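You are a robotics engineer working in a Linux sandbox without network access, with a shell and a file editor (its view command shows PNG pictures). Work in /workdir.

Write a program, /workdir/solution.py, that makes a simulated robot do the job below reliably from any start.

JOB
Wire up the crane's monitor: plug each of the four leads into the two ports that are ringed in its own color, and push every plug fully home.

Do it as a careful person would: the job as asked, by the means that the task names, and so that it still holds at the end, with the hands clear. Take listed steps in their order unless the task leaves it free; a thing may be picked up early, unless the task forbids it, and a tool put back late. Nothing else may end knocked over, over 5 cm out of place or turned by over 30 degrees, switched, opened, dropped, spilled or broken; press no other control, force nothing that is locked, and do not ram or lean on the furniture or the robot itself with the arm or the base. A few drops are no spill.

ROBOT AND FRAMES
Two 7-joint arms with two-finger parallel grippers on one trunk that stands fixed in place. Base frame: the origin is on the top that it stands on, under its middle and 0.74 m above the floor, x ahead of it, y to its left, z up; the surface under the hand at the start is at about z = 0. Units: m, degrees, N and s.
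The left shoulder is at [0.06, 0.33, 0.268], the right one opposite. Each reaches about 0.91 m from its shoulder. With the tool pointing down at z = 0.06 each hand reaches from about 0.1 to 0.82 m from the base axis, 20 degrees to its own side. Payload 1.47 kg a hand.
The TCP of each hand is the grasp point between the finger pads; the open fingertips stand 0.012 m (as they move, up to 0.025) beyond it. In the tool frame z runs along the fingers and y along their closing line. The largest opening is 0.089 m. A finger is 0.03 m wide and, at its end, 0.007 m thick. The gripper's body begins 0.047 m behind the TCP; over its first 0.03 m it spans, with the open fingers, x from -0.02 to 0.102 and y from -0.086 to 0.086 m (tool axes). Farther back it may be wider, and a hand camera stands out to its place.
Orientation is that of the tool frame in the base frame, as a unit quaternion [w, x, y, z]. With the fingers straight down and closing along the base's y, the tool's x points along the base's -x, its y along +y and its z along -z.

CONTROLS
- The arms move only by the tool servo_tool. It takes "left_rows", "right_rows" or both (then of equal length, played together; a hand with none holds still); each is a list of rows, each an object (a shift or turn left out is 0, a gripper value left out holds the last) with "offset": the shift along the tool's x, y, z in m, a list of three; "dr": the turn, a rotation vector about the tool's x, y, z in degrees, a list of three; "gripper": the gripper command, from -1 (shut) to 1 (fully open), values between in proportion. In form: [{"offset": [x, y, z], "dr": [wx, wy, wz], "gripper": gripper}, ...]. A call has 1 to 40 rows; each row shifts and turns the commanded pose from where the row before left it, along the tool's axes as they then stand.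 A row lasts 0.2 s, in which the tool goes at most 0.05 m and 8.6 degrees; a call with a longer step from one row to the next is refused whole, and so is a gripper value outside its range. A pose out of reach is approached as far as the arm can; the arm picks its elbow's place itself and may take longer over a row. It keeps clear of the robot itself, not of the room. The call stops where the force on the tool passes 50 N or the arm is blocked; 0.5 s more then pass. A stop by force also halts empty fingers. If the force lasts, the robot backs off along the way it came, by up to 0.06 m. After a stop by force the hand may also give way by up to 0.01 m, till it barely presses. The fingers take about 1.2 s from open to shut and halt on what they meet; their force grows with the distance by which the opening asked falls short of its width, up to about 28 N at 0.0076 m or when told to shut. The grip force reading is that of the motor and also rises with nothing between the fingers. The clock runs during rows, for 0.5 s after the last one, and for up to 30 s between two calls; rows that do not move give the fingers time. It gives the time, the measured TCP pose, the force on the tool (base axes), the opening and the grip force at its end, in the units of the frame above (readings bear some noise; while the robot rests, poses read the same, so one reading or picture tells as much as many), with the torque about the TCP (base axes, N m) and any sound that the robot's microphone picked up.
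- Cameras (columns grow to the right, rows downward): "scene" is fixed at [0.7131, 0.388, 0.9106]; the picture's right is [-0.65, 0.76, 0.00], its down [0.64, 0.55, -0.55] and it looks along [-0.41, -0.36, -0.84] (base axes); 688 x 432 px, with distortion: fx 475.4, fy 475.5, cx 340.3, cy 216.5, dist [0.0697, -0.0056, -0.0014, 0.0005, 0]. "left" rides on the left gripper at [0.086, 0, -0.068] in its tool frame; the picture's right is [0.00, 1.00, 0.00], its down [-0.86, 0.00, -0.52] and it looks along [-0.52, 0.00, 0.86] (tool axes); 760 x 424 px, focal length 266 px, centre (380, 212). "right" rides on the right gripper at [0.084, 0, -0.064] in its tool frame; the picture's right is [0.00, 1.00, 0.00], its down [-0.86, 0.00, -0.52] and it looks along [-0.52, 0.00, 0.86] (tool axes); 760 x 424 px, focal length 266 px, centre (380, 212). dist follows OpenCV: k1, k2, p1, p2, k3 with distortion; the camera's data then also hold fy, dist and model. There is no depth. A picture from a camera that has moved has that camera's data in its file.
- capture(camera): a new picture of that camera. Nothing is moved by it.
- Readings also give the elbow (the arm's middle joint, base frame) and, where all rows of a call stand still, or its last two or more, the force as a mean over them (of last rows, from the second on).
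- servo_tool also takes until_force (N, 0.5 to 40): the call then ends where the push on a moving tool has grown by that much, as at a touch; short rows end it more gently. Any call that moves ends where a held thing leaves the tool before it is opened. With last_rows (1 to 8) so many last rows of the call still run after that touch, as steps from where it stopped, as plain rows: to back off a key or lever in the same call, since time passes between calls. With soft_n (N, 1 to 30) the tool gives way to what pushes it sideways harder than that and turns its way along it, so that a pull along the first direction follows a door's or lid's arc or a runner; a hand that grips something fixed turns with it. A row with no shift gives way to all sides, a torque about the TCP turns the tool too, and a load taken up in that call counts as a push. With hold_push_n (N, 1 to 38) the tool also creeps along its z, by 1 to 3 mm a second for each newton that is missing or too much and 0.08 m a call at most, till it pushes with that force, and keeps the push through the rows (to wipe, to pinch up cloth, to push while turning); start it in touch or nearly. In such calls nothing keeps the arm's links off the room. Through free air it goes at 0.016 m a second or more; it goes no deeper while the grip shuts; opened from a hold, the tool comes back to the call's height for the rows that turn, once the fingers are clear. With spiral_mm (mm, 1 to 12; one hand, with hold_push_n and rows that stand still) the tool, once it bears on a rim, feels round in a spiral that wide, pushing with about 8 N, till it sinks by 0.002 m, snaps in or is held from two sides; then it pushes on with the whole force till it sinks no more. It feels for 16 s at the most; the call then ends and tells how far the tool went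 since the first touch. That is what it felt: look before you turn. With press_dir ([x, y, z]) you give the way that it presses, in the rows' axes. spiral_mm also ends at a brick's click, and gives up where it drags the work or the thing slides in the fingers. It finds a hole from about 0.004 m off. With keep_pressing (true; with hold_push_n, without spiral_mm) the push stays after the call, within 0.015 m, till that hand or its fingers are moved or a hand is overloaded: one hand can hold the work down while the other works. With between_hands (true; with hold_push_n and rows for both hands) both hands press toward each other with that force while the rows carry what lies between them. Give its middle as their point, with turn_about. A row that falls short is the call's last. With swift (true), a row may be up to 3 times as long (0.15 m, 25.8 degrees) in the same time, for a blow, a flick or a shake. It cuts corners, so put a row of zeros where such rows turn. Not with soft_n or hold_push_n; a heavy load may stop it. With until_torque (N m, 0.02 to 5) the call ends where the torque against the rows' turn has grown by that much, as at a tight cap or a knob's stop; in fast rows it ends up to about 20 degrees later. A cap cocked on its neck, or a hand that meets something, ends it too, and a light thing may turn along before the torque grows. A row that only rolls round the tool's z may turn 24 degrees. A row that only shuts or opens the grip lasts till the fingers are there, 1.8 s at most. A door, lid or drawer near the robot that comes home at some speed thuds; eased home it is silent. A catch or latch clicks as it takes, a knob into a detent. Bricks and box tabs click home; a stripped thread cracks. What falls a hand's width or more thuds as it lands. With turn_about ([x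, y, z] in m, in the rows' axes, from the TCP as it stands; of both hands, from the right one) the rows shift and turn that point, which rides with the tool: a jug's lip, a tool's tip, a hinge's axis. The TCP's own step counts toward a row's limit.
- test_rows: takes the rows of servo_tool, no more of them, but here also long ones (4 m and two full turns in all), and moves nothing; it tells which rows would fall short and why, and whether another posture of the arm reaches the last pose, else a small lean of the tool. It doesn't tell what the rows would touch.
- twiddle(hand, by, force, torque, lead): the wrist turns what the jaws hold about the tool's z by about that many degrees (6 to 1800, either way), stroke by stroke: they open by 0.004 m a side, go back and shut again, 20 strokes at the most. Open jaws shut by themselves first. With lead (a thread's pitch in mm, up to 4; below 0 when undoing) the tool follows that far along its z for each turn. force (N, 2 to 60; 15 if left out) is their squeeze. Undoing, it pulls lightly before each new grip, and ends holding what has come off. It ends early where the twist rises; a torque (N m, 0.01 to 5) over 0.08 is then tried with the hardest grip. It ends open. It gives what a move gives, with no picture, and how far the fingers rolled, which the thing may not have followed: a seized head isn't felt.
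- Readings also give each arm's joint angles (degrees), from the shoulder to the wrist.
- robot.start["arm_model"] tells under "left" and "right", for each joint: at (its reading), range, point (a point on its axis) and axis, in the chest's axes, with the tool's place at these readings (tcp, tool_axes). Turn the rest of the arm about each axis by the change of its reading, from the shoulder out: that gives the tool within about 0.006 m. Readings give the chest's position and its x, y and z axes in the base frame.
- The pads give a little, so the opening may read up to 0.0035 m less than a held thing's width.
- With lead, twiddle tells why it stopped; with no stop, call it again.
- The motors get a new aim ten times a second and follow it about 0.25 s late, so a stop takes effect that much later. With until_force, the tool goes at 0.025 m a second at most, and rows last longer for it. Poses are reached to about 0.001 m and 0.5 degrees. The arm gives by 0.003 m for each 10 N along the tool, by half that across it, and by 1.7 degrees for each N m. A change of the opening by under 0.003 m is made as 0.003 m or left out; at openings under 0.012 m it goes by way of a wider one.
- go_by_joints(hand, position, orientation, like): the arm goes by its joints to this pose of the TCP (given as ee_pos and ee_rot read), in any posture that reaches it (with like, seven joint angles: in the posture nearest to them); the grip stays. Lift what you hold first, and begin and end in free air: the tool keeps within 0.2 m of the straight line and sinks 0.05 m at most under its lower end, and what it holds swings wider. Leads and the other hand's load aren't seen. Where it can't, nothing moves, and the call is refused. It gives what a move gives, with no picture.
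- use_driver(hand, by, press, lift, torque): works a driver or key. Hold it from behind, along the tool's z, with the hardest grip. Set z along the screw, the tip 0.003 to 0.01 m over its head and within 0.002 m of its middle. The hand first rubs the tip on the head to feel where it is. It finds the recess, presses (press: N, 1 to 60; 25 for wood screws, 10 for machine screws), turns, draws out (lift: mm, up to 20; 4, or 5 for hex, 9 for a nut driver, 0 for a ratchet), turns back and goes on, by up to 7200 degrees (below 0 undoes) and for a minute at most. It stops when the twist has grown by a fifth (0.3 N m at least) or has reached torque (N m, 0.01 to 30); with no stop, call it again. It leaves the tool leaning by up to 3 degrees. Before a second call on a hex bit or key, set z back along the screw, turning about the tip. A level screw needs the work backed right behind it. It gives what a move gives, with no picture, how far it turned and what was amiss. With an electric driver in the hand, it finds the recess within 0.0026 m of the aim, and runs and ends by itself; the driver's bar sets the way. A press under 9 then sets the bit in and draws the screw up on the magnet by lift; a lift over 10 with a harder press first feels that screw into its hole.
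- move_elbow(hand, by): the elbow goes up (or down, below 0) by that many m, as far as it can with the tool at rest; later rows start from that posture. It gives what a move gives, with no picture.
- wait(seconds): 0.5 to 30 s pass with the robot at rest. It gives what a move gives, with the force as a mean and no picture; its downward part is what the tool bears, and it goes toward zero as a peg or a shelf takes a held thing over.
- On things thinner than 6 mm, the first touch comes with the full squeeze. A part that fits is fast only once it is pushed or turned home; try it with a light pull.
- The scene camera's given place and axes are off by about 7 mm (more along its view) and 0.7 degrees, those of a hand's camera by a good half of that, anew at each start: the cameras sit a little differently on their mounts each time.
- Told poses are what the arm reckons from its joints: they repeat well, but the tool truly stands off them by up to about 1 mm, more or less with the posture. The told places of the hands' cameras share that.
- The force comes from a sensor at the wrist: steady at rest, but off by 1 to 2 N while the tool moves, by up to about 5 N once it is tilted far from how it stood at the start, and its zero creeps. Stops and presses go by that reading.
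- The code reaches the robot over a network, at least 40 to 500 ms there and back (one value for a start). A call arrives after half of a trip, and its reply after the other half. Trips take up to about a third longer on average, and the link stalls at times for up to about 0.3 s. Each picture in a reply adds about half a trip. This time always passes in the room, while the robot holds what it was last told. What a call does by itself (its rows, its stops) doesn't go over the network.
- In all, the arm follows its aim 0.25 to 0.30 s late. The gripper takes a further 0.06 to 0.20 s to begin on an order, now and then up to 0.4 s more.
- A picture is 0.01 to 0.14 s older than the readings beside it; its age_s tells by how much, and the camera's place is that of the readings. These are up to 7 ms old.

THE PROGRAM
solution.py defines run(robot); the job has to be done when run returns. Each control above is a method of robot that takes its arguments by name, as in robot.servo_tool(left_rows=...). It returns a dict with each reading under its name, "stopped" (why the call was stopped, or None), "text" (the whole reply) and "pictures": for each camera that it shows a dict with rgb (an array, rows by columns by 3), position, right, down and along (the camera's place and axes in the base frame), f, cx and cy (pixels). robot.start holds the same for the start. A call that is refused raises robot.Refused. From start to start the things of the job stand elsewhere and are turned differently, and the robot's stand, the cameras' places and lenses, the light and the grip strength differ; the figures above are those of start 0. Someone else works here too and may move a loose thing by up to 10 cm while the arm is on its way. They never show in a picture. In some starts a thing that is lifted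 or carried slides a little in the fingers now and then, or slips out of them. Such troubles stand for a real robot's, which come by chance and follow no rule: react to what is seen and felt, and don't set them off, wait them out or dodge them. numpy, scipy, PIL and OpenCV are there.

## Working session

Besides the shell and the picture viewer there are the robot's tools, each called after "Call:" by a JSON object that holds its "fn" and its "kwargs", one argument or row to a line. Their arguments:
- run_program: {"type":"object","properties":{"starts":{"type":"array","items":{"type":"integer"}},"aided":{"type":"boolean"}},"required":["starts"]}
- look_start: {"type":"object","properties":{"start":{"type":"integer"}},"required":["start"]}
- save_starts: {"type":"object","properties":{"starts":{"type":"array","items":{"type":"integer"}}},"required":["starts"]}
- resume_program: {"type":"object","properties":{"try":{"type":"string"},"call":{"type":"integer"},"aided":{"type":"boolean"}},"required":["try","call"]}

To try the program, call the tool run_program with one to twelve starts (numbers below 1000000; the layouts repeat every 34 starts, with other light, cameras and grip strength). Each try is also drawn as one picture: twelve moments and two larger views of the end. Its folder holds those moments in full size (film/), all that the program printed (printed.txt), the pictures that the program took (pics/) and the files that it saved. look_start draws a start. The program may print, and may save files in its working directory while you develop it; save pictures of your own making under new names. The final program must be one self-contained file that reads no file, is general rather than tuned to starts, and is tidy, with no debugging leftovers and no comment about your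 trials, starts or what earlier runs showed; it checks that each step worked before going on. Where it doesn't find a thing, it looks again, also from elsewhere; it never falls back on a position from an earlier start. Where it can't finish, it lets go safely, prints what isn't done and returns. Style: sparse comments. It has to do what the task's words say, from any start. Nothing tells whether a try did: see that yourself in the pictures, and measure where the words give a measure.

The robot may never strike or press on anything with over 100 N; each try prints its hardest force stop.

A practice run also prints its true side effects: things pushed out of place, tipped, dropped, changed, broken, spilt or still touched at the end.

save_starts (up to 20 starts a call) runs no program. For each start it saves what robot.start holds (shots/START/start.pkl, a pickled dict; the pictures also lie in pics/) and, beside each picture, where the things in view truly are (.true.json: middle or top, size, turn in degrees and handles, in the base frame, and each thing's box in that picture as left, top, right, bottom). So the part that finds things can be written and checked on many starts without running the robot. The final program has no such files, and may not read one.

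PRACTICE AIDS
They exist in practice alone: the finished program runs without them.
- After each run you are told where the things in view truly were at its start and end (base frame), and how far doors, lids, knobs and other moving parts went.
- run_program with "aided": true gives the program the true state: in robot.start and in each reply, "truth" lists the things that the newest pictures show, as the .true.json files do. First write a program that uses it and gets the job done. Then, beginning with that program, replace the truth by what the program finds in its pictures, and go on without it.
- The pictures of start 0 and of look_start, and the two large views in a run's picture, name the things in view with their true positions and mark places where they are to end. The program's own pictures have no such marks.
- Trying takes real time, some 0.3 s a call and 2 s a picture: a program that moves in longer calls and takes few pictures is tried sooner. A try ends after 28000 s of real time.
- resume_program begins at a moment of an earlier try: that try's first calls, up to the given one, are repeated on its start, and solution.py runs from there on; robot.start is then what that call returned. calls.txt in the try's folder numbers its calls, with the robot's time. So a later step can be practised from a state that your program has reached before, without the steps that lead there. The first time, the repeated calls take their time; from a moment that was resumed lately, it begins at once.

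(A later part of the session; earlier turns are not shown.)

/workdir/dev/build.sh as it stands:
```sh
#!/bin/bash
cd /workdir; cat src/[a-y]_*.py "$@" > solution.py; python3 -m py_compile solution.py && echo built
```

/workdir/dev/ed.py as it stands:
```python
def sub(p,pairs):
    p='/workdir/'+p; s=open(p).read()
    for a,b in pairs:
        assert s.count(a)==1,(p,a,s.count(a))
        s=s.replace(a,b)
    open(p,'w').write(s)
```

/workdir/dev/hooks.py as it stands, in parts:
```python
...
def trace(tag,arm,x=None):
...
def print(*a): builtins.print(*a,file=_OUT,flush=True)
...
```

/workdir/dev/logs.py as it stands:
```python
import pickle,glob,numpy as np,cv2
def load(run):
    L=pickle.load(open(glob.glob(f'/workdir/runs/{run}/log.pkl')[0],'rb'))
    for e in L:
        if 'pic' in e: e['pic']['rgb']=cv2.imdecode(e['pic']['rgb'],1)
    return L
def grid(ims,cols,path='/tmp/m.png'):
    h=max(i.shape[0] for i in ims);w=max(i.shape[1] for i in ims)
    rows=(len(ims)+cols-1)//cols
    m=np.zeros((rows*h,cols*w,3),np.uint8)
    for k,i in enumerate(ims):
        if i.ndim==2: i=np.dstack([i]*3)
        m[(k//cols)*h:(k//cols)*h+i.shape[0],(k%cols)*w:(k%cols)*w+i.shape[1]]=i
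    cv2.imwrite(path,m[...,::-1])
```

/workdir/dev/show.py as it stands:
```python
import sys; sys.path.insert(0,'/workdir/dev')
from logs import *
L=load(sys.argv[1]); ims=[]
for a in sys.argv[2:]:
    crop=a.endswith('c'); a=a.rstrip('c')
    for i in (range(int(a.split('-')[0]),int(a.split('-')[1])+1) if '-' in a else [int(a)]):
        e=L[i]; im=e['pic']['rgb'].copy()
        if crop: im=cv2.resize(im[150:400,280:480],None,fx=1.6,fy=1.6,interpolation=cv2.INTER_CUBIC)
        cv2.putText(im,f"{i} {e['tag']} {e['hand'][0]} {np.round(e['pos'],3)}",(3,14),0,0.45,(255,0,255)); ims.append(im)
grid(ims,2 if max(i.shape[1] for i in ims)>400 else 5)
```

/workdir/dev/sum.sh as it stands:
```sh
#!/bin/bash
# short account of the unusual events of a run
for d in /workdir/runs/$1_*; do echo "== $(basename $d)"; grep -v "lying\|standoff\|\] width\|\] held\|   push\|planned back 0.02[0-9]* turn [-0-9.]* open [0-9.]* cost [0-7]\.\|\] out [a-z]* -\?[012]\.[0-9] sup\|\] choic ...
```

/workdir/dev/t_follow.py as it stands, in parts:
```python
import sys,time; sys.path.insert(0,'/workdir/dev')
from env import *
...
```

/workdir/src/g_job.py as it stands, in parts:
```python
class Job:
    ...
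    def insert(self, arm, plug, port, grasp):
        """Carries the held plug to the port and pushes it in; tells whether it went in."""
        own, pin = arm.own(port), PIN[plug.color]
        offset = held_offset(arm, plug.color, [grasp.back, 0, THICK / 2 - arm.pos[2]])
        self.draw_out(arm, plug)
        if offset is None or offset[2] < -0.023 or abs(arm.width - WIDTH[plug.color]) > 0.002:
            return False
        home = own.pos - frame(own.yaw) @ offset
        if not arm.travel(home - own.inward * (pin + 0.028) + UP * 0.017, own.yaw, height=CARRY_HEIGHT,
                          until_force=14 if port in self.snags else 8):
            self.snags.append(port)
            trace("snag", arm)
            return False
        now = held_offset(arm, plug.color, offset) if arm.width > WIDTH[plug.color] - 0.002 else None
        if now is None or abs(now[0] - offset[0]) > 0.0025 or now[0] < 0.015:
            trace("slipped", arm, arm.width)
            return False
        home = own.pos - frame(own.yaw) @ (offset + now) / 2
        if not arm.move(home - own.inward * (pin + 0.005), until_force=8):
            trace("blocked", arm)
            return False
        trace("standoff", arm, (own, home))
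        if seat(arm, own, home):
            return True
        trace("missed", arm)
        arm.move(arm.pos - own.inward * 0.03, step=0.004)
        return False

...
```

```bash
cd /workdir; dev/sum.sh 017 170; grep -h "\] width" runs/017*/trace.txt | awk '{printf "%s/%s ",$7,$8}' | fold -w 200; grep "out blue" runs/017_start18/trace.txt
```

```text
== 017_start0
== 017_start12
[65/35] -> l red 0.18 port 0.350 ASIDE
[75/37] lay ([331.1, 229.4, 0.0], (0.0)) at [370.6, 189.4, 39.4]
[249/86] -> l yellow 0.38 port 0.280 ASIDE
[251/87] planned back 0.0235 turn -0.17 open 0.029 cost 11.5
[261/88] lay ([328.6, 409.7, 0.0], (0.0)) at [397.2, 369.7, 39.7]
[310/103] planned back 0.021 turn 0.00 open 0.032 cost 13.6
== 017_start16
[29/26] -> l red 0.16 port 0.350 ASIDE
[38/28] lay ([332.8, 229.0, 0.0], (0.0)) at [357.6, 169.0, 40.0]
[90/44] lay ([330.3, 402.4, 0.0], (0.0)) at [393.9, 362.4, 40.0]
== 017_start17
[156/63] planned back 0.021 turn 0.35 open 0.044 cost 10.6
[224/81] planned back 0.061 turn 0.00 open 0.032 cost 14.1
[231/81] lay ([292.2, -282.9, 0.0], (0.0)) at [389.2, -302.9, 40.2]
[280/95] planned back 0.005 turn 0.00 open 0.032 cost 12.1
[288/96] lay ([348.2, -2.6, 0.0], (0.0)) at [318.8, 17.4, 39.4]
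== 017_start18
[106/48] slipped 0.0115 at [389.6, 329.0, 81.8]
[106/48] lay ([332.3, 309.0, 0.0], (0.0)) at [389.6, 329.0, 81.8]
   SHORT right [349.3, -14.7, 180.0] [-1.4, 0.6, -4.8] 0 [65.4, 4.7, -23.5, 119.6, 13.1, 68.7, -144.1] []
[286/98] planned back 0.061 turn 0.00 open 0.032 cost 14.1
[293/98] lay ([292.3, -235.9, 0.0], (0.0)) at [384.6, -255.9, 39.5]
== 017_start19
[29/26] -> l red 0.19 port 0.350 ASIDE
[38/28] lay ([332.9, 230.6, 0.0], (0.0)) at [317.9, 190.6, 39.9]
[114/51] planned back 0.061 turn 0.00 open 0.032 cost 14.1
[121/51] lay ([292.9, 410.9, 0.0], (0.0)) at [382.9, 350.9, 40.6]
[262/92] planned back 0.061 turn 0.00 open 0.032 cost 14.1
[269/92] lay ([292.9, -140.3, 0.0], (0.0)) at [304.3, -80.3, 39.5]
[322/106] planned back 0.021 turn 0.00 open 0.024 cost 10.1
[330/108] lay ([332.9, 5.9, 0.0], (0.0)) at [298.4, 5.9, 43.9]
== 017_start2
[129/54] planned back 0.021 turn 0.00 open 0.041 cost 8.1
[198/72] planned back 0.061 turn 0.00 open 0.032 cost 14.1
[205/72] lay ([291.6, -276.3, 0.0], (0.0)) at [387.0, -316.3, 39.5]
[297/102] planned back 0.021 turn 0.00 open 0.032 cost 13.1
== 017_start5
[138/54] planned back 0.021 turn 0.00 open 0.041 cost 12.1
[152/57] slipped 0.0212 at [392.6, -124.9, 81.9]
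[152/57] lay ([331.4, -124.9, 0.0], (0.0)) at [392.6, -124.9, 81.9]
[198/71] planned back 0.061 turn 0.00 open 0.032 cost 14.1
[205/71] lay ([291.4, -357.5, 0.0], (0.0)) at [386.7, -357.5, 39.6]
[314/104] planned back 0.061 turn 0.00 open 0.032 cost 14.1
[321/104] lay ([291.4, 352.5, 0.0], (0.0)) at [277.3, 272.5, 39.3]
0.0/1.1N 0.6/0.0N 0.0/0.1N 0.3/0.1N 0.3/0.1N 0.3/0.2N 0.3/0.1N 0.0/0.6N -0.1/0.1N -0.1/0.0N -0.1/0.7N -0.1/0.9N -0.1/0.6N -0.1/0.9N 0.5/0.0N -0.1/0.4N -0.1/0.6N -0.4/0.1N 0.1/0.7N 0.4/0.1N -0.5/0.5N 0
.1/0.4N -0.5/0.4N -0.1/1.5N -0.1/0.4N 0.1/0.6N -0.5/0.3N -0.5/0.3N -0.1/0.7N -0.5/0.0N -0.1/0.5N -0.1/0.4N 0.2/0.3N -0.1/0.8N -0.5/0.0N 0.2/0.0N -0.1/0.1N -0.5/0.4N -0.1/0.1N -0.1/0.7N 0.3/0.1N -0.5/0
.1N -0.1/0.8N -0.4/0.9N -0.4/0.4N -0.1/0.4N 0.3/0.1N -0.1/0.0N -0.1/0.1N -0.1/0.3N -0.1/0.3N -0.5/0.0N -0.1/0.2N -0.5/0.2N 0.2/0.0N -0.1/0.8N -0.5/0.0N -0.5/0.0N -0.5/12.1N -0.5/0.5N 0.0/0.4N -0.2/0.1
N 0.0/0.8N -0.2/1.0N 0.4/0.1N -0.5/0.2N -0.5/0.3N 0.4/0.0N 0.0/0.0N 0.0/0.4N 0.2/0.1N 0.0/0.6N -0.2/0.8N 0.0/0.0N -0.4/0.0N -0.4/0.1N 0.2/0.1N 0.0/0.5N 0.4/0.1N 0.0/0.0N [213/75] out blue -0.0 sup 0.92 true [450.5, 155.0, 45.0] 0.0 tilt 89
[245/84] out blue 0.9 sup 1.00 true [449.5, -25.0, 45.0] 0.0 tilt 90
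[350/109] out blue 1.2 sup 0.98 true [449.5, -25.0, 45.0] 0.0 tilt 90
[377/111] out blue -0.2 sup 0.75 true [450.5, 155.0, 45.0] 0.0 tilt 90
```

```bash
cd /workdir; grep -B4 "slipped" runs/017*/trace.txt | cut -c1-170; python3 dev/show.py 017_start18 46c 47c; cp /tmp/m.png /tmp/a.png;  python3 dev/show.py 017_start5 55c 56c; python3 -c "
import cv2,numpy as np
a=cv2.imread('/tmp/a.png')[:,:640];b=cv2.imread('/tmp/m.png')[:,:640];cv2.imwrite('/tmp/m.png',np.hstack([a,b]))"; python3 - <<'E'
import re,glob,numpy as np
rows=[]
for f in sorted(glob.glob('/workdir/runs/01[37]_*/trace.txt')):
    H=[eval(m.group(1))+eval(m.group(2))+[int(m.group(3))] for l in open(f) if (m:=re.search(r'held (\[.*?\]) sup .* true (\[.*?\]) tilt (\d+)',l))]
    L=[l for l in open(f)]
    d=[]
    for i in range(len(L)-1):
        if '] held' in L[i] and '] held' in L[i+1] and 'true' in L[i] and 'true' in L[i+1]:
            a,b=[re.search(r'held (\[.*?\]) sup .* true (\[.*?\]) tilt (\d+)',l) for l in L[i:i+2]]
            if a and b:
                t=np.array(eval(b.group(2)))-eval(a.group(2)); e=np.array(eval(b.group(1)))-eval(a.group(1))
                if np.abs(t).max()>1.6 or abs(int(a.group(3))-int(b.group(3)))>2 or abs(e[0])>1.8: d.append((t.round(1).tolist(),int(b.group(3))-int(a.group(3)),round(e[0],1)))
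    print(f.split('/')[-2],d)
E
```

```text
runs/017_start18/trace.txt-[97/46] lying [351.0, 408.4] yaw 46.5 sup 0.98 err [-2.7, -0.8, -0.1] -0.5 tilt 90
runs/017_start18/trace.txt-[102/46] width 11.5 table 0.0 gentle 0.3 0.1N
runs/017_start18/trace.txt-[102/47] held [20.8, 1.3, -19.4] sup 0.49 true [24.4, -0.1, -19.2] tilt 90
runs/017_start18/trace.txt-[106/48] held [23.4, -0.1, -19.4] sup 0.92 true [23.5, 0.1, -18.7] tilt 92
runs/017_start18/trace.txt:[106/48] slipped 0.0115 at [389.6, 329.0, 81.8]
--
runs/017_start5/trace.txt-[142/55] lying [387.5, -222.7] yaw -60.0 sup 0.63 err [-2.0, 1.8, -0.1] -1.0 tilt 90
runs/017_start5/trace.txt-[148/55] width 20.8 table 0.7 gentle -0.2 0.8N
runs/017_start5/trace.txt-[148/56] held [20.6, 1.5, -20.0] sup 0.63 true [22.8, -0.3, -20.1] tilt 90
runs/017_start5/trace.txt-[152/57] held [23.3, 1.6, -20.0] sup 0.60 true [22.9, -0.1, -19.9] tilt 90
runs/017_start5/trace.txt:[152/57] slipped 0.0212 at [392.6, -124.9, 81.9]
013_start10 [([-0.7, 0.0, 0.2], 0, np.float64(2.3))]
013_start11 [([0.5, -0.3, -0.1], 0, np.float64(1.8))]
013_start12 []
013_start13 []
013_start14 []
013_start15 [([-0.5, -0.8, 0.6], -1, np.float64(2.2)), ([0.8, 1.2, 0.0], 0, np.float64(2.0))]
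013_start3 []
013_start7 [([0.2, 0.0, 0.3], 0, np.float64(2.4))]
017_start0 [([0.1, 0.3, -0.3], 0, np.float64(1.9))]
017_start12 []
017_start16 [([0.3, 0.1, -0.2], 0, np.float64(2.0))]
017_start17 [([-0.5, -0.2, 0.8], 3, np.float64(1.5)), ([0.3, -1.4, -0.4], 0, np.float64(2.3))]
017_start18 [([-0.9, 0.2, 0.5], 2, np.float64(2.6))]
017_start19 []
017_start2 []
017_start5 [([0.1, 0.2, 0.2], 0, np.float64(2.7)), ([0.7, 0.5, -0.1], 0, np.float64(2.3))]
```

View /tmp/m.png

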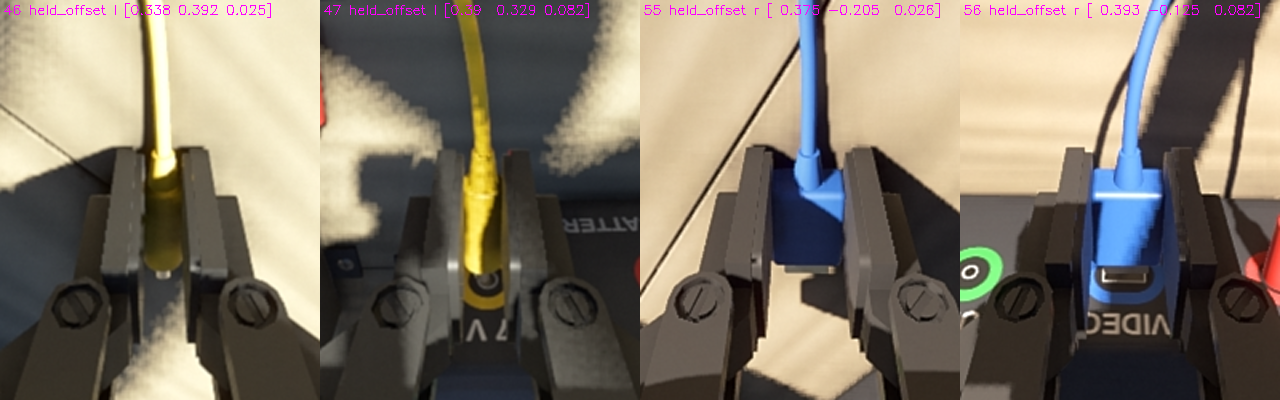

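```bash
cd /workdir; python3 - <<'E'
import sys; sys.path.insert(0,'/workdir/dev')
from ed import sub
sub('src/g_job.py',[('UP * 0.017','UP * 0.005')])
E
cat > dev/moved.py <<'E'
import pickle,glob,sys,numpy as np
for f in sorted(glob.glob(f'/workdir/runs/{sys.argv[1]}_*/log.pkl')):
    L=[e for e in pickle.load(open(f,'rb')) if 'pic' in e]; last={}; out=[]
    for i,e in enumerate(L):
        if e['tag'] in('held_offset','standing_out') or (e['tag']=='scan' and L[i-1]['tag'] not in('scan','learn_ports')): last={}
        if e['tag'] in('held_offset','standing_out'): continue
        for t in e['truth'] or []:
            if t['name'].endswith('lead'):
                c=np.array(t['centre']); k=t['name']
                if k in last and np.linalg.norm(c-last[k])>0.006: out.append((i,e['tag'],k,np.round(c-last[k],3).tolist()))
                last[k]=c
    if out: print(f.split('/')[-2],out)
E
python3 dev/moved.py '01[0-7]'; python3 - <<'E'
import pickle
L=pickle.load(open('/workdir/runs/017_start5/log.pkl','rb'))
print([(t['name'],t['centre']) for t in L[23]['truth']])
E
```

```text
010_start1 [(90, 'survey', 'green lead', [-0.034, 0.026, 0.0]), (105, 'survey', 'yellow lead', [-0.07, -0.051, -0.008]), (105, 'survey', 'red lead', [-0.02, 0.044, -0.009])]
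010_start2 [(91, 'survey', 'green lead', [-0.032, 0.023, 0.001])]
010_start3 [(91, 'survey', 'red lead', [-0.031, -0.024, 0.0])]
010_start4 [(82, 'survey', 'yellow lead', [-0.027, 0.045, -0.007]), (82, 'survey', 'red lead', [-0.037, 0.023, 0.0])]
010_start5 [(82, 'survey', 'green lead', [-0.034, 0.013, 0.0]), (97, 'survey', 'yellow lead', [0.001, 0.0, -0.006]), (97, 'survey', 'red lead', [0.018, 0.057, 0.0])]
011_start3 [(86, 'scan', 'yellow lead', [-0.076, -0.176, -0.132]), (86, 'scan', 'red lead', [0.001, -0.003, -0.007])]
[('yellow lead', [0.215, 0.249, 0.003]), ('yellow plug', [0.286, 0.338, 0.006]), ('yellow plug', [0.327, 0.27, 0.006]), ('red lead', [0.193, 0.029, 0.002]), ('red plug', [0.266, 0.174, 0.006]), ('red plug', [0.354, -0.034, 0.006]), ('blue lead', [0.294, -0.142, 0.003]), ('blue plug', [0.415, -0.143, 0.006]), ('blue plug', [0.377, -0.224, 0.006]), ('green lead', [0.319, -0.428, 0.003]), ('green plug', [0.394, -0.339, 0.006]), ('green plug', [0.433, -0.409, 0.006])]
```

```bash
cd /workdir; dev/build.sh dev/hooks.py
```

```text
built
```

Call:
{"fn": "run_program", "kwargs": {
  "starts": [34001,68004,102006,136008,170009,204003,238015,272013,306019,340007]
}}

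```text
start 34001: the program ran to its end; ended at 1165 s after 723 calls; force stops 0; side effects: none; picture: runs/018_start34001/film.png
truly, at the start (base frame, m): yellow lead middle [0.306, 0.497, 0.003]; yellow plug middle [0.415, 0.53, 0.006], turned -94.0 degrees; yellow plug middle [0.41, 0.451, 0.006], turned -94.0 degrees; red lead middle [0.28, 0.159, 0.002]; red plug middle [0.403, 0.273, 0.006], turned -91.0 degrees; red plug middle [0.401, 0.043, 0.006], turned -91.0 degrees; blue lead middle [0.251, -0.031, 0.003]; blue plug middle [0.367, -0.006, 0.006], turned -100.0 degrees; blue plug middle [0.352, -0.094, 0.006], turned -100.0 degrees; green lead middle [0.315, -0.221, 0.003]; green plug middle [0.414, -0.16, 0.006], turned -78.0 degrees; green plug middle [0.43, -0.239, 0.006], turned -78.0 degrees
truly, at the end (base frame, m): yellow lead middle [0.332, 0.322, 0.023]; yellow plug middle [0.435, 0.38, 0.045], turned -90.0 degrees; yellow plug middle [0.435, 0.265, 0.045], turned -90.0 degrees; red lead middle [0.346, 0.267, 0.017]; red plug middle [0.435, 0.085, 0.045], turned -90.0 degrees; blue lead middle [0.333, 0.115, 0.022]; blue plug middle [0.435, 0.205, 0.045], turned -90.0 degrees; blue plug middle [0.434, 0.025, 0.044], turned -90.0 degrees; green lead middle [0.334, -0.103, 0.023]; green plug middle [0.437, -0.035, 0.045], turned -90.0 degrees; green plug middle [0.437, -0.175, 0.045], turned -90.0 degrees
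FILLED 8 sure 7 failed 2 calls 582 pics 143

start 68004: the program ran to its end; ended at 812 s after 478 calls; force stops 0; side effects: none; picture: runs/018_start68004/film.png
truly, at the start (base frame, m): yellow lead middle [0.3, 0.388, 0.003]; yellow plug middle [0.414, 0.384, 0.006], turned -113.0 degrees; yellow plug middle [0.383, 0.31, 0.006], turned -113.0 degrees; red lead middle [0.247, 0.164, 0.002]; red plug middle [0.411, 0.201, 0.006], turned -121.0 degrees; red plug middle [0.293, 0.003, 0.006], turned -121.0 degrees; blue lead middle [0.246, -0.032, 0.003]; blue plug middle [0.364, -0.045, 0.006], turned -118.0 degrees; blue plug middle [0.321, -0.124, 0.006], turned -118.0 degrees; green lead middle [0.257, -0.339, 0.003]; green plug middle [0.346, -0.264, 0.006], turned -70.0 degrees; green plug middle [0.373, -0.34, 0.006], turned -70.0 degrees
truly, at the end (base frame, m): yellow lead middle [0.332, 0.222, 0.022]; yellow plug middle [0.435, 0.28, 0.045], turned -91.0 degrees; yellow plug middle [0.435, 0.165, 0.045], turned -90.0 degrees; red lead middle [0.344, 0.166, 0.022]; red plug middle [0.435, 0.35, 0.045], turned -90.0 degrees; red plug middle [0.435, -0.015, 0.045], turned -90.0 degrees; blue lead middle [0.333, 0.015, 0.022]; blue plug middle [0.435, 0.105, 0.045], turned -90.0 degrees; blue plug middle [0.434, -0.075, 0.045], turned -90.0 degrees; green lead middle [0.334, -0.205, 0.023]; green plug middle [0.437, -0.135, 0.045], turned -90.0 degrees; green plug middle [0.437, -0.275, 0.045], turned -90.0 degrees
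FILLED 8 sure 8 failed 1 calls 371 pics 109

start 102006: the program ran to its end; ended at 984 s after 542 calls; force stops 0; side effects: none; picture: runs/018_start102006/film.png
truly, at the start (base frame, m): yellow lead middle [0.195, 0.181, 0.003]; yellow plug middle [0.297, 0.231, 0.006], turned -84.0 degrees; yellow plug middle [0.305, 0.151, 0.006], turned -84.0 degrees; red lead middle [0.281, 0.098, 0.002]; red plug middle [0.409, 0.183, 0.006], turned -113.0 degrees; red plug middle [0.318, -0.029, 0.006], turned -113.0 degrees; blue lead middle [0.25, -0.159, 0.003]; blue plug middle [0.357, -0.107, 0.006], turned -86.0 degrees; blue plug middle [0.363, -0.197, 0.006], turned -86.0 degrees; green lead middle [0.303, -0.298, 0.003]; green plug middle [0.417, -0.274, 0.006], turned -98.0 degrees; green plug middle [0.406, -0.353, 0.006], turned -98.0 degrees
truly, at the end (base frame, m): yellow lead middle [0.332, 0.175, 0.022]; yellow plug middle [0.435, 0.23, 0.045], turned -90.0 degrees; yellow plug middle [0.435, 0.115, 0.045], turned -90.0 degrees; red lead middle [0.362, 0.124, 0.031]; red plug middle [0.435, 0.3, 0.045], turned -90.0 degrees; red plug middle [0.435, -0.065, 0.045], turned -90.0 degrees; blue lead middle [0.333, -0.035, 0.023]; blue plug middle [0.434, 0.055, 0.045], turned -90.0 degrees; blue plug middle [0.434, -0.125, 0.045], turned -90.0 degrees; green lead middle [0.334, -0.256, 0.023]; green plug middle [0.437, -0.185, 0.045], turned -90.0 degrees; green plug middle [0.437, -0.325, 0.045], turned -89.0 degrees
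FILLED 8 sure 8 failed 4 calls 416 pics 128

start 136008: the program ran to its end; ended at 851 s after 495 calls; force stops 0; side effects: none; picture: runs/018_start136008/film.png
truly, at the start (base frame, m): yellow lead middle [0.275, 0.385, 0.003]; yellow plug middle [0.388, 0.373, 0.006], turned -117.0 degrees; yellow plug middle [0.352, 0.302, 0.006], turned -117.0 degrees; red lead middle [0.244, 0.086, 0.002]; red plug middle [0.294, 0.246, 0.006], turned -60.0 degrees; red plug middle [0.407, 0.046, 0.006], turned -60.0 degrees; blue lead middle [0.234, -0.072, 0.003]; blue plug middle [0.35, -0.047, 0.006], turned -100.0 degrees; blue plug middle [0.334, -0.136, 0.006], turned -100.0 degrees; green lead middle [0.261, -0.256, 0.003]; green plug middle [0.369, -0.213, 0.006], turned -88.0 degrees; green plug middle [0.371, -0.293, 0.006], turned -88.0 degrees
truly, at the end (base frame, m): yellow lead middle [0.332, 0.223, 0.021]; yellow plug middle [0.435, 0.28, 0.045], turned -91.0 degrees; yellow plug middle [0.435, 0.165, 0.045], turned -90.0 degrees; red lead middle [0.343, 0.169, 0.027]; red plug middle [0.435, 0.35, 0.045], turned -90.0 degrees; red plug middle [0.435, -0.015, 0.045], turned -90.0 degrees; blue lead middle [0.333, 0.015, 0.023]; blue plug middle [0.435, 0.105, 0.045], turned -90.0 degrees; blue plug middle [0.434, -0.075, 0.045], turned -90.0 degrees; green lead middle [0.333, -0.206, 0.022]; green plug middle [0.437, -0.135, 0.045], turned -90.0 degrees; green plug middle [0.437, -0.275, 0.044], turned -90.0 degrees
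FILLED 8 sure 8 failed 1 calls 389 pics 108

start 170009: the program ran to its end; ended at 966 s after 482 calls; force stops 0; side effects: none; picture: runs/018_start170009/film.png
truly, at the start (base frame, m): yellow lead middle [0.265, 0.383, 0.003]; yellow plug middle [0.375, 0.354, 0.006], turned -125.0 degrees; yellow plug middle [0.329, 0.289, 0.006], turned -125.0 degrees; red lead middle [0.236, 0.145, 0.002]; red plug middle [0.39, 0.212, 0.006], turned -110.0 degrees; red plug middle [0.312, -0.005, 0.006], turned -110.0 degrees; blue lead middle [0.263, -0.071, 0.003]; blue plug middle [0.38, -0.093, 0.006], turned -123.0 degrees; blue plug middle [0.332, -0.169, 0.006], turned -123.0 degrees; green lead middle [0.263, -0.309, 0.003]; green plug middle [0.352, -0.235, 0.006], turned -71.0 degrees; green plug middle [0.379, -0.311, 0.006], turned -71.0 degrees
truly, at the end (base frame, m): yellow lead middle [0.332, 0.222, 0.022]; yellow plug middle [0.435, 0.28, 0.045], turned -91.0 degrees; yellow plug middle [0.435, 0.165, 0.045], turned -90.0 degrees; red lead middle [0.344, 0.167, 0.022]; red plug middle [0.435, 0.35, 0.045], turned -90.0 degrees; red plug middle [0.435, -0.015, 0.045], turned -90.0 degrees; blue lead middle [0.333, 0.015, 0.022]; blue plug middle [0.435, 0.105, 0.045], turned -90.0 degrees; blue plug middle [0.434, -0.075, 0.045], turned -90.0 degrees; green lead middle [0.334, -0.204, 0.023]; green plug middle [0.437, -0.135, 0.045], turned -90.0 degrees; green plug middle [0.437, -0.275, 0.045], turned -90.0 degrees
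FILLED 8 sure 8 failed 0 calls 381 pics 103

start 204003: the program ran to its end; ended at 1073 s after 564 calls; force stops 0; side effects: none; picture: runs/018_start204003/film.png
truly, at the start (base frame, m): yellow lead middle [0.289, 0.291, 0.003]; yellow plug middle [0.385, 0.354, 0.006], turned -77.0 degrees; yellow plug middle [0.402, 0.275, 0.006], turned -78.0 degrees; red lead middle [0.293, 0.07, 0.005]; red plug middle [0.422, 0.147, 0.006], turned -97.0 degrees; red plug middle [0.395, -0.082, 0.006], turned -97.0 degrees; blue lead middle [0.246, -0.167, 0.004]; blue plug middle [0.306, -0.066, 0.006], turned -54.0 degrees; blue plug middle [0.362, -0.137, 0.006], turned -55.0 degrees; green lead middle [0.246, -0.216, 0.003]; green plug middle [0.359, -0.185, 0.007], turned -94.0 degrees; green plug middle [0.349, -0.265, 0.006], turned -96.0 degrees
truly, at the end (base frame, m): yellow lead middle [0.332, 0.22, 0.022]; yellow plug middle [0.435, 0.28, 0.045], turned -90.0 degrees; yellow plug middle [0.435, 0.165, 0.045], turned -90.0 degrees; red lead middle [0.342, 0.175, 0.026]; red plug middle [0.435, 0.35, 0.045], turned -90.0 degrees; red plug middle [0.435, -0.015, 0.045], turned -90.0 degrees; blue lead middle [0.333, 0.017, 0.024]; blue plug middle [0.435, 0.105, 0.045], turned -90.0 degrees; blue plug middle [0.434, -0.075, 0.045], turned -90.0 degrees; green lead middle [0.334, -0.209, 0.023]; green plug middle [0.437, -0.135, 0.045], turned -90.0 degrees; green plug middle [0.437, -0.275, 0.045], turned -90.0 degrees
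FILLED 8 sure 8 failed 5 calls 433 pics 133

start 238015: the program ran to its end; ended at 1781 s after 1023 calls; force stops 0; side effects: none; picture: runs/018_start238015/film.png
truly, at the start (base frame, m): yellow lead middle [0.198, 0.18, 0.004]; yellow plug middle [0.285, 0.258, 0.007], turned -68.0 degrees; yellow plug middle [0.31, 0.178, 0.006], turned -68.0 degrees; red lead middle [0.234, 0.138, 0.002]; red plug middle [0.391, 0.198, 0.006], turned -113.0 degrees; red plug middle [0.302, -0.015, 0.006], turned -111.0 degrees; blue lead middle [0.3, -0.128, 0.003]; blue plug middle [0.399, -0.063, 0.006], turned -79.0 degrees; blue plug middle [0.416, -0.151, 0.006], turned -79.0 degrees; green lead middle [0.216, -0.203, 0.003]; green plug middle [0.295, -0.119, 0.007], turned -62.0 degrees; green plug middle [0.332, -0.189, 0.006], turned -63.0 degrees
truly, at the end (base frame, m): yellow lead middle [0.282, 0.238, 0.014]; yellow plug middle [0.259, 0.391, 0.006], turned -35.0 degrees; yellow plug middle [0.435, 0.165, 0.045], turned -90.0 degrees; red lead middle [0.346, 0.167, 0.017]; red plug middle [0.435, 0.35, 0.045], turned -90.0 degrees; red plug middle [0.435, -0.015, 0.045], turned -90.0 degrees; blue lead middle [0.333, 0.016, 0.022]; blue plug middle [0.435, 0.105, 0.045], turned -90.0 degrees; blue plug middle [0.434, -0.075, 0.045], turned -90.0 degrees; green lead middle [0.334, -0.208, 0.023]; green plug middle [0.437, -0.135, 0.045], turned -90.0 degrees; green plug middle [0.437, -0.275, 0.045], turned -90.0 degrees
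FILLED 7 sure 0 failed 38 calls 731 pics 294

start 272013: the program ran to its end; ended at 961 s after 510 calls; force stops 0; side effects: none; picture: runs/018_start272013/film.png
truly, at the start (base frame, m): yellow lead middle [0.214, 0.481, 0.003]; yellow plug middle [0.328, 0.476, 0.006], turned -113.0 degrees; yellow plug middle [0.297, 0.402, 0.006], turned -113.0 degrees; red lead middle [0.201, 0.132, 0.003]; red plug middle [0.331, 0.247, 0.006], turned -90.0 degrees; red plug middle [0.314, 0.01, 0.006], turned -93.0 degrees; blue lead middle [0.293, -0.008, 0.003]; blue plug middle [0.39, 0.057, 0.006], turned -79.0 degrees; blue plug middle [0.413, -0.03, 0.006], turned -81.0 degrees; green lead middle [0.276, -0.166, 0.003]; green plug middle [0.392, -0.161, 0.006], turned -108.0 degrees; green plug middle [0.368, -0.238, 0.006], turned -108.0 degrees
truly, at the end (base frame, m): yellow lead middle [0.332, 0.321, 0.023]; yellow plug middle [0.435, 0.38, 0.045], turned -90.0 degrees; yellow plug middle [0.435, 0.265, 0.045], turned -90.0 degrees; red lead middle [0.342, 0.268, 0.026]; red plug middle [0.435, 0.45, 0.045], turned -90.0 degrees; red plug middle [0.435, 0.085, 0.046], turned -91.0 degrees; blue lead middle [0.333, 0.115, 0.021]; blue plug middle [0.435, 0.205, 0.045], turned -90.0 degrees; blue plug middle [0.434, 0.025, 0.045], turned -90.0 degrees; green lead middle [0.334, -0.105, 0.023]; green plug middle [0.437, -0.035, 0.045], turned -90.0 degrees; green plug middle [0.437, -0.175, 0.045], turned -90.0 degrees
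FILLED 8 sure 8 failed 2 calls 396 pics 116

start 306019: the program ran to its end; ended at 922 s after 538 calls; force stops 0; side effects: none; picture: runs/018_start306019/film.png
truly, at the start (base frame, m): yellow lead middle [0.315, 0.371, 0.003]; yellow plug middle [0.423, 0.406, 0.006], turned -93.0 degrees; yellow plug middle [0.42, 0.326, 0.006], turned -93.0 degrees; red lead middle [0.185, 0.094, 0.002]; red plug middle [0.323, 0.188, 0.006], turned -99.0 degrees; red plug middle [0.287, -0.039, 0.006], turned -99.0 degrees; blue lead middle [0.286, -0.109, 0.003]; blue plug middle [0.386, -0.044, 0.006], turned -79.0 degrees; blue plug middle [0.402, -0.133, 0.006], turned -79.0 degrees; green lead middle [0.185, -0.208, 0.003]; green plug middle [0.274, -0.134, 0.007], turned -69.0 degrees; green plug middle [0.3, -0.208, 0.006], turned -70.0 degrees
truly, at the end (base frame, m): yellow lead middle [0.334, 0.22, 0.022]; yellow plug middle [0.435, 0.28, 0.044], turned -90.0 degrees; yellow plug middle [0.435, 0.165, 0.045], turned -90.0 degrees; red lead middle [0.341, 0.167, 0.026]; red plug middle [0.435, 0.349, 0.044], turned -89.0 degrees; red plug middle [0.435, -0.015, 0.045], turned -90.0 degrees; blue lead middle [0.333, 0.014, 0.022]; blue plug middle [0.434, 0.105, 0.045], turned -90.0 degrees; blue plug middle [0.434, -0.075, 0.045], turned -90.0 degrees; green lead middle [0.334, -0.208, 0.023]; green plug middle [0.437, -0.135, 0.045], turned -90.0 degrees; green plug middle [0.437, -0.275, 0.045], turned -90.0 degrees
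FILLED 8 sure 8 failed 3 calls 421 pics 119

start 340007: the program ran to its end; ended at 985 s after 532 calls; force stops 0; side effects: none; picture: runs/018_start340007/film.png
truly, at the start (base frame, m): yellow lead middle [0.3, 0.196, 0.003]; yellow plug middle [0.387, 0.269, 0.006], turned -71.0 degrees; yellow plug middle [0.414, 0.193, 0.006], turned -71.0 degrees; red lead middle [0.259, 0.047, 0.003]; red plug middle [0.294, 0.205, 0.006], turned -54.0 degrees; red plug middle [0.43, 0.02, 0.006], turned -54.0 degrees; blue lead middle [0.249, -0.092, 0.003]; blue plug middle [0.362, -0.053, 0.006], turned -93.0 degrees; blue plug middle [0.357, -0.143, 0.006], turned -93.0 degrees; green lead middle [0.224, -0.325, 0.003]; green plug middle [0.312, -0.249, 0.006], turned -69.0 degrees; green plug middle [0.34, -0.324, 0.006], turned -69.0 degrees
truly, at the end (base frame, m): yellow lead middle [0.332, 0.224, 0.022]; yellow plug middle [0.435, 0.28, 0.045], turned -90.0 degrees; yellow plug middle [0.435, 0.165, 0.045], turned -90.0 degrees; red lead middle [0.341, 0.167, 0.027]; red plug middle [0.435, 0.35, 0.045], turned -91.0 degrees; red plug middle [0.435, -0.015, 0.045], turned -90.0 degrees; blue lead middle [0.333, 0.015, 0.023]; blue plug middle [0.435, 0.105, 0.045], turned -90.0 degrees; blue plug middle [0.434, -0.075, 0.045], turned -90.0 degrees; green lead middle [0.334, -0.205, 0.023]; green plug middle [0.437, -0.135, 0.045], turned -90.0 degrees; green plug middle [0.437, -0.275, 0.045], turned -90.0 degrees
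FILLED 8 sure 8 failed 2 calls 420 pics 114
```

```bash
cd /workdir; dev/sum.sh 018 150 > /tmp/s.txt; awk '/^==/{n=0} n++<22' /tmp/s.txt; grep -n "" runs/018_start238015/trace.txt | sed -n '62,100p' | cut -c1-150
```

```text
== 018_start102006
   STOP left [299.3, 143.8, 25.9] {} stopped in row 6 (left hand): the held thing left the tool; the commanded pose is now the measured one [-0.2, -0.
[68/37] NOTHELD 14.4 table 0.2 gentle 2.4 1.6N
[148/62] planned NONE
[188/78] planned NONE
[195/83] planned back 0.131 turn 0.00 open 0.032 cost 23.1
[202/83] lay ([262.8, 223.8, 0.0], (0.7999999999999998)) at [285.0, 202.7, 39.6]
== 018_start136008
[222/75] spiral [-5.1, -2.2, 0.8] False None
   SHORT right [427.4, -75.6, 125.0] [5.9, -0.9, 1.0] 0 [42.6, 4.2, -8.6, 130.3, 1.2, 44.9, -146.7] []
[235/81] planned back 0.075 turn 0.00 open 0.024 cost 16.3
[242/81] lay ([278.8, 337.3, 0.0], (0.0)) at [241.0, 217.3, 40.3]
== 018_start170009
[377/101] out red 3.0 sup 0.90
== 018_start204003
[61/35] -> l yellow 0.36 port 0.280 ASIDE
[70/37] lay ([307.2, 392.8, 0.0], (0.0)) at [379.4, 352.8, 39.6]
[212/78] planned back 0.005 turn 0.00 open 0.041 cost 12.0
   STOP right [400.0, -122.6, 35.8] {'until_force': 6} stopped in row 2 (right hand): the force on the tool changed by as much as was asked; the comma
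[225/84] planned back 0.005 turn 0.00 open 0.041 cost 12.0
   STOP left [400.1, -125.5, 34.8] {'until_force': 6}  [-0.6, 0.1, 0.8]
[238/90] planned back 0.021 turn 0.00 open 0.032 cost 12.6
[268/99] planned back 0.012 turn 0.35 open 0.052 cost 16.1
   STOP right [398.5, -121.5, 31.8] {} stopped in row 9 (right hand): the held thing left the tool; the commanded pose is now the measured one [0.3, -
[274/100] NOTHELD 21.1 table 4.5 gentle 0.1 13.1N
[289/106] NOTHELD 26.5 table 4.1 gentle 5.5 12.9N
   SHORT left [428.5, 105.2, 110.0] [3.6, 1.8, -4.2] 1 [67.1, 5.1, -36.2, 134.1, 4.0, 42.3, -151.0] []
== 018_start238015
   STOP right [306.1, -12.8, 36.2] {'until_force': 6} stopped in row 3 (right hand): the force on the tool changed by as much as was asked; the comman
[220/84] planned back 0.026 turn -0.35 open 0.034 cost 10.2
   STOP right [314.3, 2.4, 26.3] {} stopped in row 7 (right hand): the held thing left the tool; the commanded pose is now the measured one [0.4, 0.1,
[228/85] NOTHELD 12.1 table 0.5 gentle 0.1 1.1N
[268/99] planned back 0.061 turn 0.00 open 0.032 cost 14.1
[276/99] lay ([267.4, 391.1, 0.0], (0.0)) at [280.4, 231.1, 40.1]
   SHORT left [266.1, 391.4, 22.0] [0.1, -0.2, 73.3] 0 [-126.4, 111.4, 110.5, 168.2, -74.5, 115.1, -138.2] []
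   SHORT left [255.1, 386.0, 48.0] [0.7, 0.6, 66.7] 54 [-130.4, 101.6, 117.5, 168.9, -64.9, 106.7, -87.0] []
[302/109] planned back 0.0235 turn 0.00 open 0.032 cost 9.0
   SHORT left [253.4, 383.4, 48.0] [-0.7, 0.1, 67.2] 54 [-126.8, 108.2, 117.5, 168.9, -66.2, 113.2, -83.8] []
[314/115] planned back 0.012 turn 0.00 open 0.024 cost 14.1
[325/116] lay ([316.4, -125.2, 0.0], (0.0)) at [326.8, -25.2, 40.2]
[372/130] planned back 0.021 turn -0.17 open 0.037 cost 10.1
   SHORT left [255.0, 385.9, 48.0] [-0.8, -1.1, 67.2] 45 [-127.1, 108.9, 117.3, 168.9, -66.7, 113.4, -92.8] []
[383/135] planned back 0.005 turn 0.00 open 0.032 cost 14.6
   SHORT left [263.9, 398.6, 48.0] [-0.6, 0.5, 32.1] 55 [-173.8, 45.5, 145.3, 176.2, -32.8, 48.7, -121.4] []
[394/140] planned back 0.032 turn 0.00 open 0.032 cost 18.6
   SHORT left [248.2, 376.3, 48.0] [0.6, -0.2, 66.5] 54 [-164.6, 63.3, 144.2, 175.7, -34.7, 67.1, -113.2] []
[406/145] planned back 0.021 turn 0.17 open 0.037 cost 21.1
   SHORT left [255.0, 385.7, 48.0] [-0.1, 0.6, 67.4] 64 [-129.7, 104.3, 117.5, 169.0, -65.4, 108.9, -75.6] []
[417/150] planned back 0.005 turn 0.17 open 0.037 cost 22.1
== 018_start272013
[29/26] -> l red 0.25 port 0.449 ASIDE
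[38/28] lay ([332.7, 326.4, 0.0], (0.0)) at [325.6, 246.4, 39.8]
[256/89] lay ([327.7, 121.8, 0.0], (0.0)) at [323.4, 81.8, 44.0]
[302/103] planned back 0.021 turn 0.00 open 0.032 cost 9.6
== 018_start306019
[29/26] -> l red 0.19 port 0.350 ASIDE
[38/28] lay ([331.7, 230.1, 0.0], (0.0)) at [315.9, 190.1, 39.9]
[143/60] planned back 0.061 turn 0.00 open 0.032 cost 14.1
[150/60] lay ([291.7, 410.0, 0.0], (0.0)) at [380.7, 350.0, 39.0]
[256/92] planned back 0.021 turn 0.00 open 0.024 cost 9.6
[288/101] planned back 0.061 turn 0.00 open 0.032 cost 14.1
[295/101] lay ([291.7, -132.0, 0.0], (0.0)) at [314.7, -72.0, 39.6]
== 018_start340007
[60/36] planned back 0.061 turn 0.00 open 0.032 cost 14.1
[67/36] lay ([292.0, -5.1, 0.0], (0.0)) at [393.7, -5.1, 39.6]
[285/95] planned back 0.012 turn 0.00 open 0.024 cost 10.5
[293/96] lay ([291.0, 328.4, 0.0], (0.0)) at [299.0, 228.4, 40.4]
== 018_start34001
[61/35] -> l yellow 0.45 port 0.265 ASIDE
[71/37] lay ([307.1, 492.1, 0.0], (0.0)) at [403.4, 452.1, 40.0]
[166/63] spiral [-4.4, -0.9, 1.6] False None
   SHORT left [427.0, 25.0, 125.0] [5.2, -1.1, 2.4] 0 [148.5, -35.7, -101.4, 120.6, -42.3, 58.9, -110.7] []
[230/84] planned back 0.061 turn 0.00 open 0.032 cost 14.1
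[237/84] lay ([292.1, -182.7, 0.0], (0.0)) at [390.5, -202.7, 40.3]
[399/126] out blue 3.1 sup 0.86
[412/127] out blue 3.6 sup 0.83
[425/128] out blue 3.7 sup 0.80
[436/129] out blue 3.6 sup 0.88
[437/129] state doubtful at [425.2, 24.5, 64.9]
[488/134] out blue 3.1 sup 0.82
[501/135] out blue 3.4 sup 0.86
[514/136] out blue 3.6 sup 0.82
[527/137] out blue 3.6 sup 0.86
[528/137] state doubtful at [425.1, 25.2, 63.5]
[539/138] out blue 3.8 sup 0.83
[552/139] out blue 3.7 sup 0.86
[565/140] out blue 4.0 sup 0.80
[577/141] out blue 3.9 sup 0.85
[578/141] state doubtful at [424.3, 25.0, 63.2]
== 018_start68004
[255/90] planned back 0.032 turn -0.17 open 0.029 cost 11.6
[263/91] lay ([320.0, 347.1, 0.0], (0.0)) at [364.8, 207.1, 40.1]
62:[244/92] held [21.3, -1.0, -20.0] sup 0.87
63:[248/93] held [20.2, -1.8, -20.0] sup 0.79
64:[249/93] standoff port [450.3, -17.1, 45.0] 0.1 lag [-0.1, -0.4]
65:    push -9.1/0 -8.0/3 -6.6/6 -5.1/9 -4.5/12 -4.4/12 -4.1/13 0.4/10* 0.5/15 0.6/19(-1,4) yz [0.8 0.4]
66:[261/94] out red 2.9 sup 0.84
67:[267/98] choice g(0.33,-0.01,73) y(0.31,0.28,70) -> l yellow 0.28 port 0.280
68:[268/99] planned back 0.061 turn 0.00 open 0.032 cost 14.1
69:[275/99] width 3.7 table 0.5 gentle 0.4 0.1N
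70:[276/99] lay ([267.4, 391.1, 0.0], np.float64(0.0)) at [280.4, 231.1, 40.1]
71:   SHORT left [266.1, 391.4, 22.0] [0.1, -0.2, 73.3] 0 [-126.4, 111.4, 110.5, 168.2, -74.5, 115.1, -138.2] []
72:[288/103] choice y(0.27,0.40,53) g(0.33,-0.01,73) -> l yellow 0.40 port 0.280
73:[290/104] planned back 0.021 turn 0.00 open 0.032 cost 3.6
74:   SHORT left [255.1, 386.0, 48.0] [0.7, 0.6, 66.7] 54 [-130.4, 101.6, 117.5, 168.9, -64.9, 106.7, -87.0] []
75:[300/108] choice y(0.27,0.40,54) g(0.33,-0.01,73) -> l yellow 0.40 port 0.280
76:[302/109] planned back 0.0235 turn 0.00 open 0.032 cost 9.0
77:   SHORT left [253.4, 383.4, 48.0] [-0.7, 0.1, 67.2] 54 [-126.8, 108.2, 117.5, 168.9, -66.2, 113.2, -83.8] []
78:[312/113] choice y(0.27,0.40,54) g(0.33,-0.01,73) -> r green -0.01 port -0.135
79:[314/115] planned back 0.012 turn 0.00 open 0.024 cost 14.1
80:[318/116] lying [332.6, -12.6] yaw 72.2 sup 0.87
81:[324/116] width 11.5 table 0.4 gentle 0.1 0.1N
82:[325/116] lay ([316.4, -125.2, 0.0], np.float64(0.0)) at [326.8, -25.2, 40.2]
83:[337/120] choice y(0.27,0.40,54) g(0.33,-0.12,43) -> r green -0.12 port -0.135
84:[339/121] planned back 0.021 turn 0.00 open 0.032 cost 0.1
85:[341/122] lying [327.3, -115.6] yaw 43.3 sup 1.00
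86:[346/122] width 11.5 table 0.4 gentle 0.4 0.0N
87:[346/123] held [21.0, -1.1, -19.6] sup 0.83
88:[350/124] held [22.3, -2.0, -19.6] sup 0.79
89:[351/124] standoff port [450.4, -137.0, 45.0] -0.2 lag [0.5, -1.0]
90:    push -14.0/0 -13.9/7 -13.8/14(-2,5) yz [0.8 0.1]
91:[356/124] spiral [-5.6, 0.1, 0.9] False stopped in row 3 (right hand): it sank and bears again, or is held from two sides; the commanded pose is no
92:    push -6.0/7 -5.7/12 -1.2/9* -0.9/14 -0.8/18 yz [0.3 0.6]
93:[364/125] out green 0.2 sup 0.90
94:[371/129] choice y(0.27,0.40,55) -> l yellow 0.40 port 0.280
95:[372/130] planned back 0.021 turn -0.17 open 0.037 cost 10.1
96:   SHORT left [255.0, 385.9, 48.0] [-0.8, -1.1, 67.2] 45 [-127.1, 108.9, 117.3, 168.9, -66.7, 113.4, -92.8] []
97:[381/134] choice y(0.27,0.40,54) -> l yellow 0.40 port 0.280
98:[383/135] planned back 0.005 turn 0.00 open 0.032 cost 14.6
99:   SHORT left [263.9, 398.6, 48.0] [-0.6, 0.5, 32.1] 55 [-173.8, 45.5, 145.3, 176.2, -32.8, 48.7, -121.4] []
100:[392/139] choice y(0.27,0.40,56) -> l yellow 0.40 port 0.280
```

```bash
cd /workdir; grep -B2 -A3 "NONE" runs/018_start102006/trace.txt | cut -c1-170; grep -A12 "^\[212/78" runs/018_start204003/trace.txt | cut -c1-150; python3 dev/show.py 018_start204003 77 78 99 104; cp /tmp/m.png /tmp/a.png; python3 dev/show.py 018_start102006 61 77;  python3 -c "
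import cv2,numpy as np
a=cv2.imread('/tmp/a.png');b=cv2.imread('/tmp/m.png');cv2.imwrite('/tmp/m.png',np.vstack([a,b]))"
```

```text
[139/55] out red 0.8 sup 0.89
[145/59] choice g(0.42,-0.36,-8) r(0.42,0.18,-23) b(0.37,-0.18,-53) g(0.43,-0.28,-10) y(0.33,0.13,-36) -> l red 0.18 port 0.300
[148/62] planned NONE
[153/66] choice g(0.42,-0.36,-9) r(0.42,0.18,-22) g(0.43,-0.28,-10) b(0.37,-0.18,-54) y(0.33,0.13,-36) -> r green -0.36 port -0.326
[154/67] planned back 0.021 turn 0.00 open 0.032 cost 0.0
[157/68] lying [419.5, -354.4] yaw -5.8 sup 1.00
--
[179/71] out green 1.1 sup 0.83
[185/75] choice r(0.42,0.18,-21) g(0.43,-0.28,-11) b(0.37,-0.18,-54) y(0.33,0.13,-37) -> l red 0.18 port 0.300
[188/78] planned NONE
[193/82] choice r(0.42,0.18,-22) g(0.43,-0.28,-10) b(0.37,-0.18,-54) y(0.33,0.13,-37) -> l red 0.18 port 0.300
[195/83] planned back 0.131 turn 0.00 open 0.032 cost 23.1
[201/83] width 3.0 table 0.5 gentle 0.2 0.0N
[212/78] planned back 0.005 turn 0.00 open 0.041 cost 12.0
[216/79] lying [407.4, -123.8] yaw -2.0 sup 0.95
   STOP right [400.0, -122.6, 35.8] {'until_force': 6} stopped in row 2 (right hand): the force on the tool changed by as much as was asked; the comma
[223/83] choice y(0.33,0.41,64) b(0.41,-0.12,-0) g(0.39,-0.15,-32) -> l blue -0.12 port -0.075
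[225/84] planned back 0.005 turn 0.00 open 0.041 cost 12.0
[229/85] lying [408.8, -124.8] yaw -2.2 sup 0.97
   STOP left [400.1, -125.5, 34.8] {'until_force': 6} stopped in row 2 (left hand): the force on the tool changed by as much as was asked; the command
[236/89] choice y(0.33,0.41,64) b(0.41,-0.12,-1) g(0.39,-0.14,-33) -> l yellow 0.41 port 0.280
[238/90] planned back 0.021 turn 0.00 open 0.032 cost 12.6
[240/91] lying [334.0, 409.9] yaw 64.6 sup 1.00
[245/91] width 11.7 table 0.1 gentle -0.3 0.6N
[245/92] held [21.2, -0.0, -19.5] sup 0.76
[249/93] held [21.4, 0.5, -19.5] sup 0.81
```

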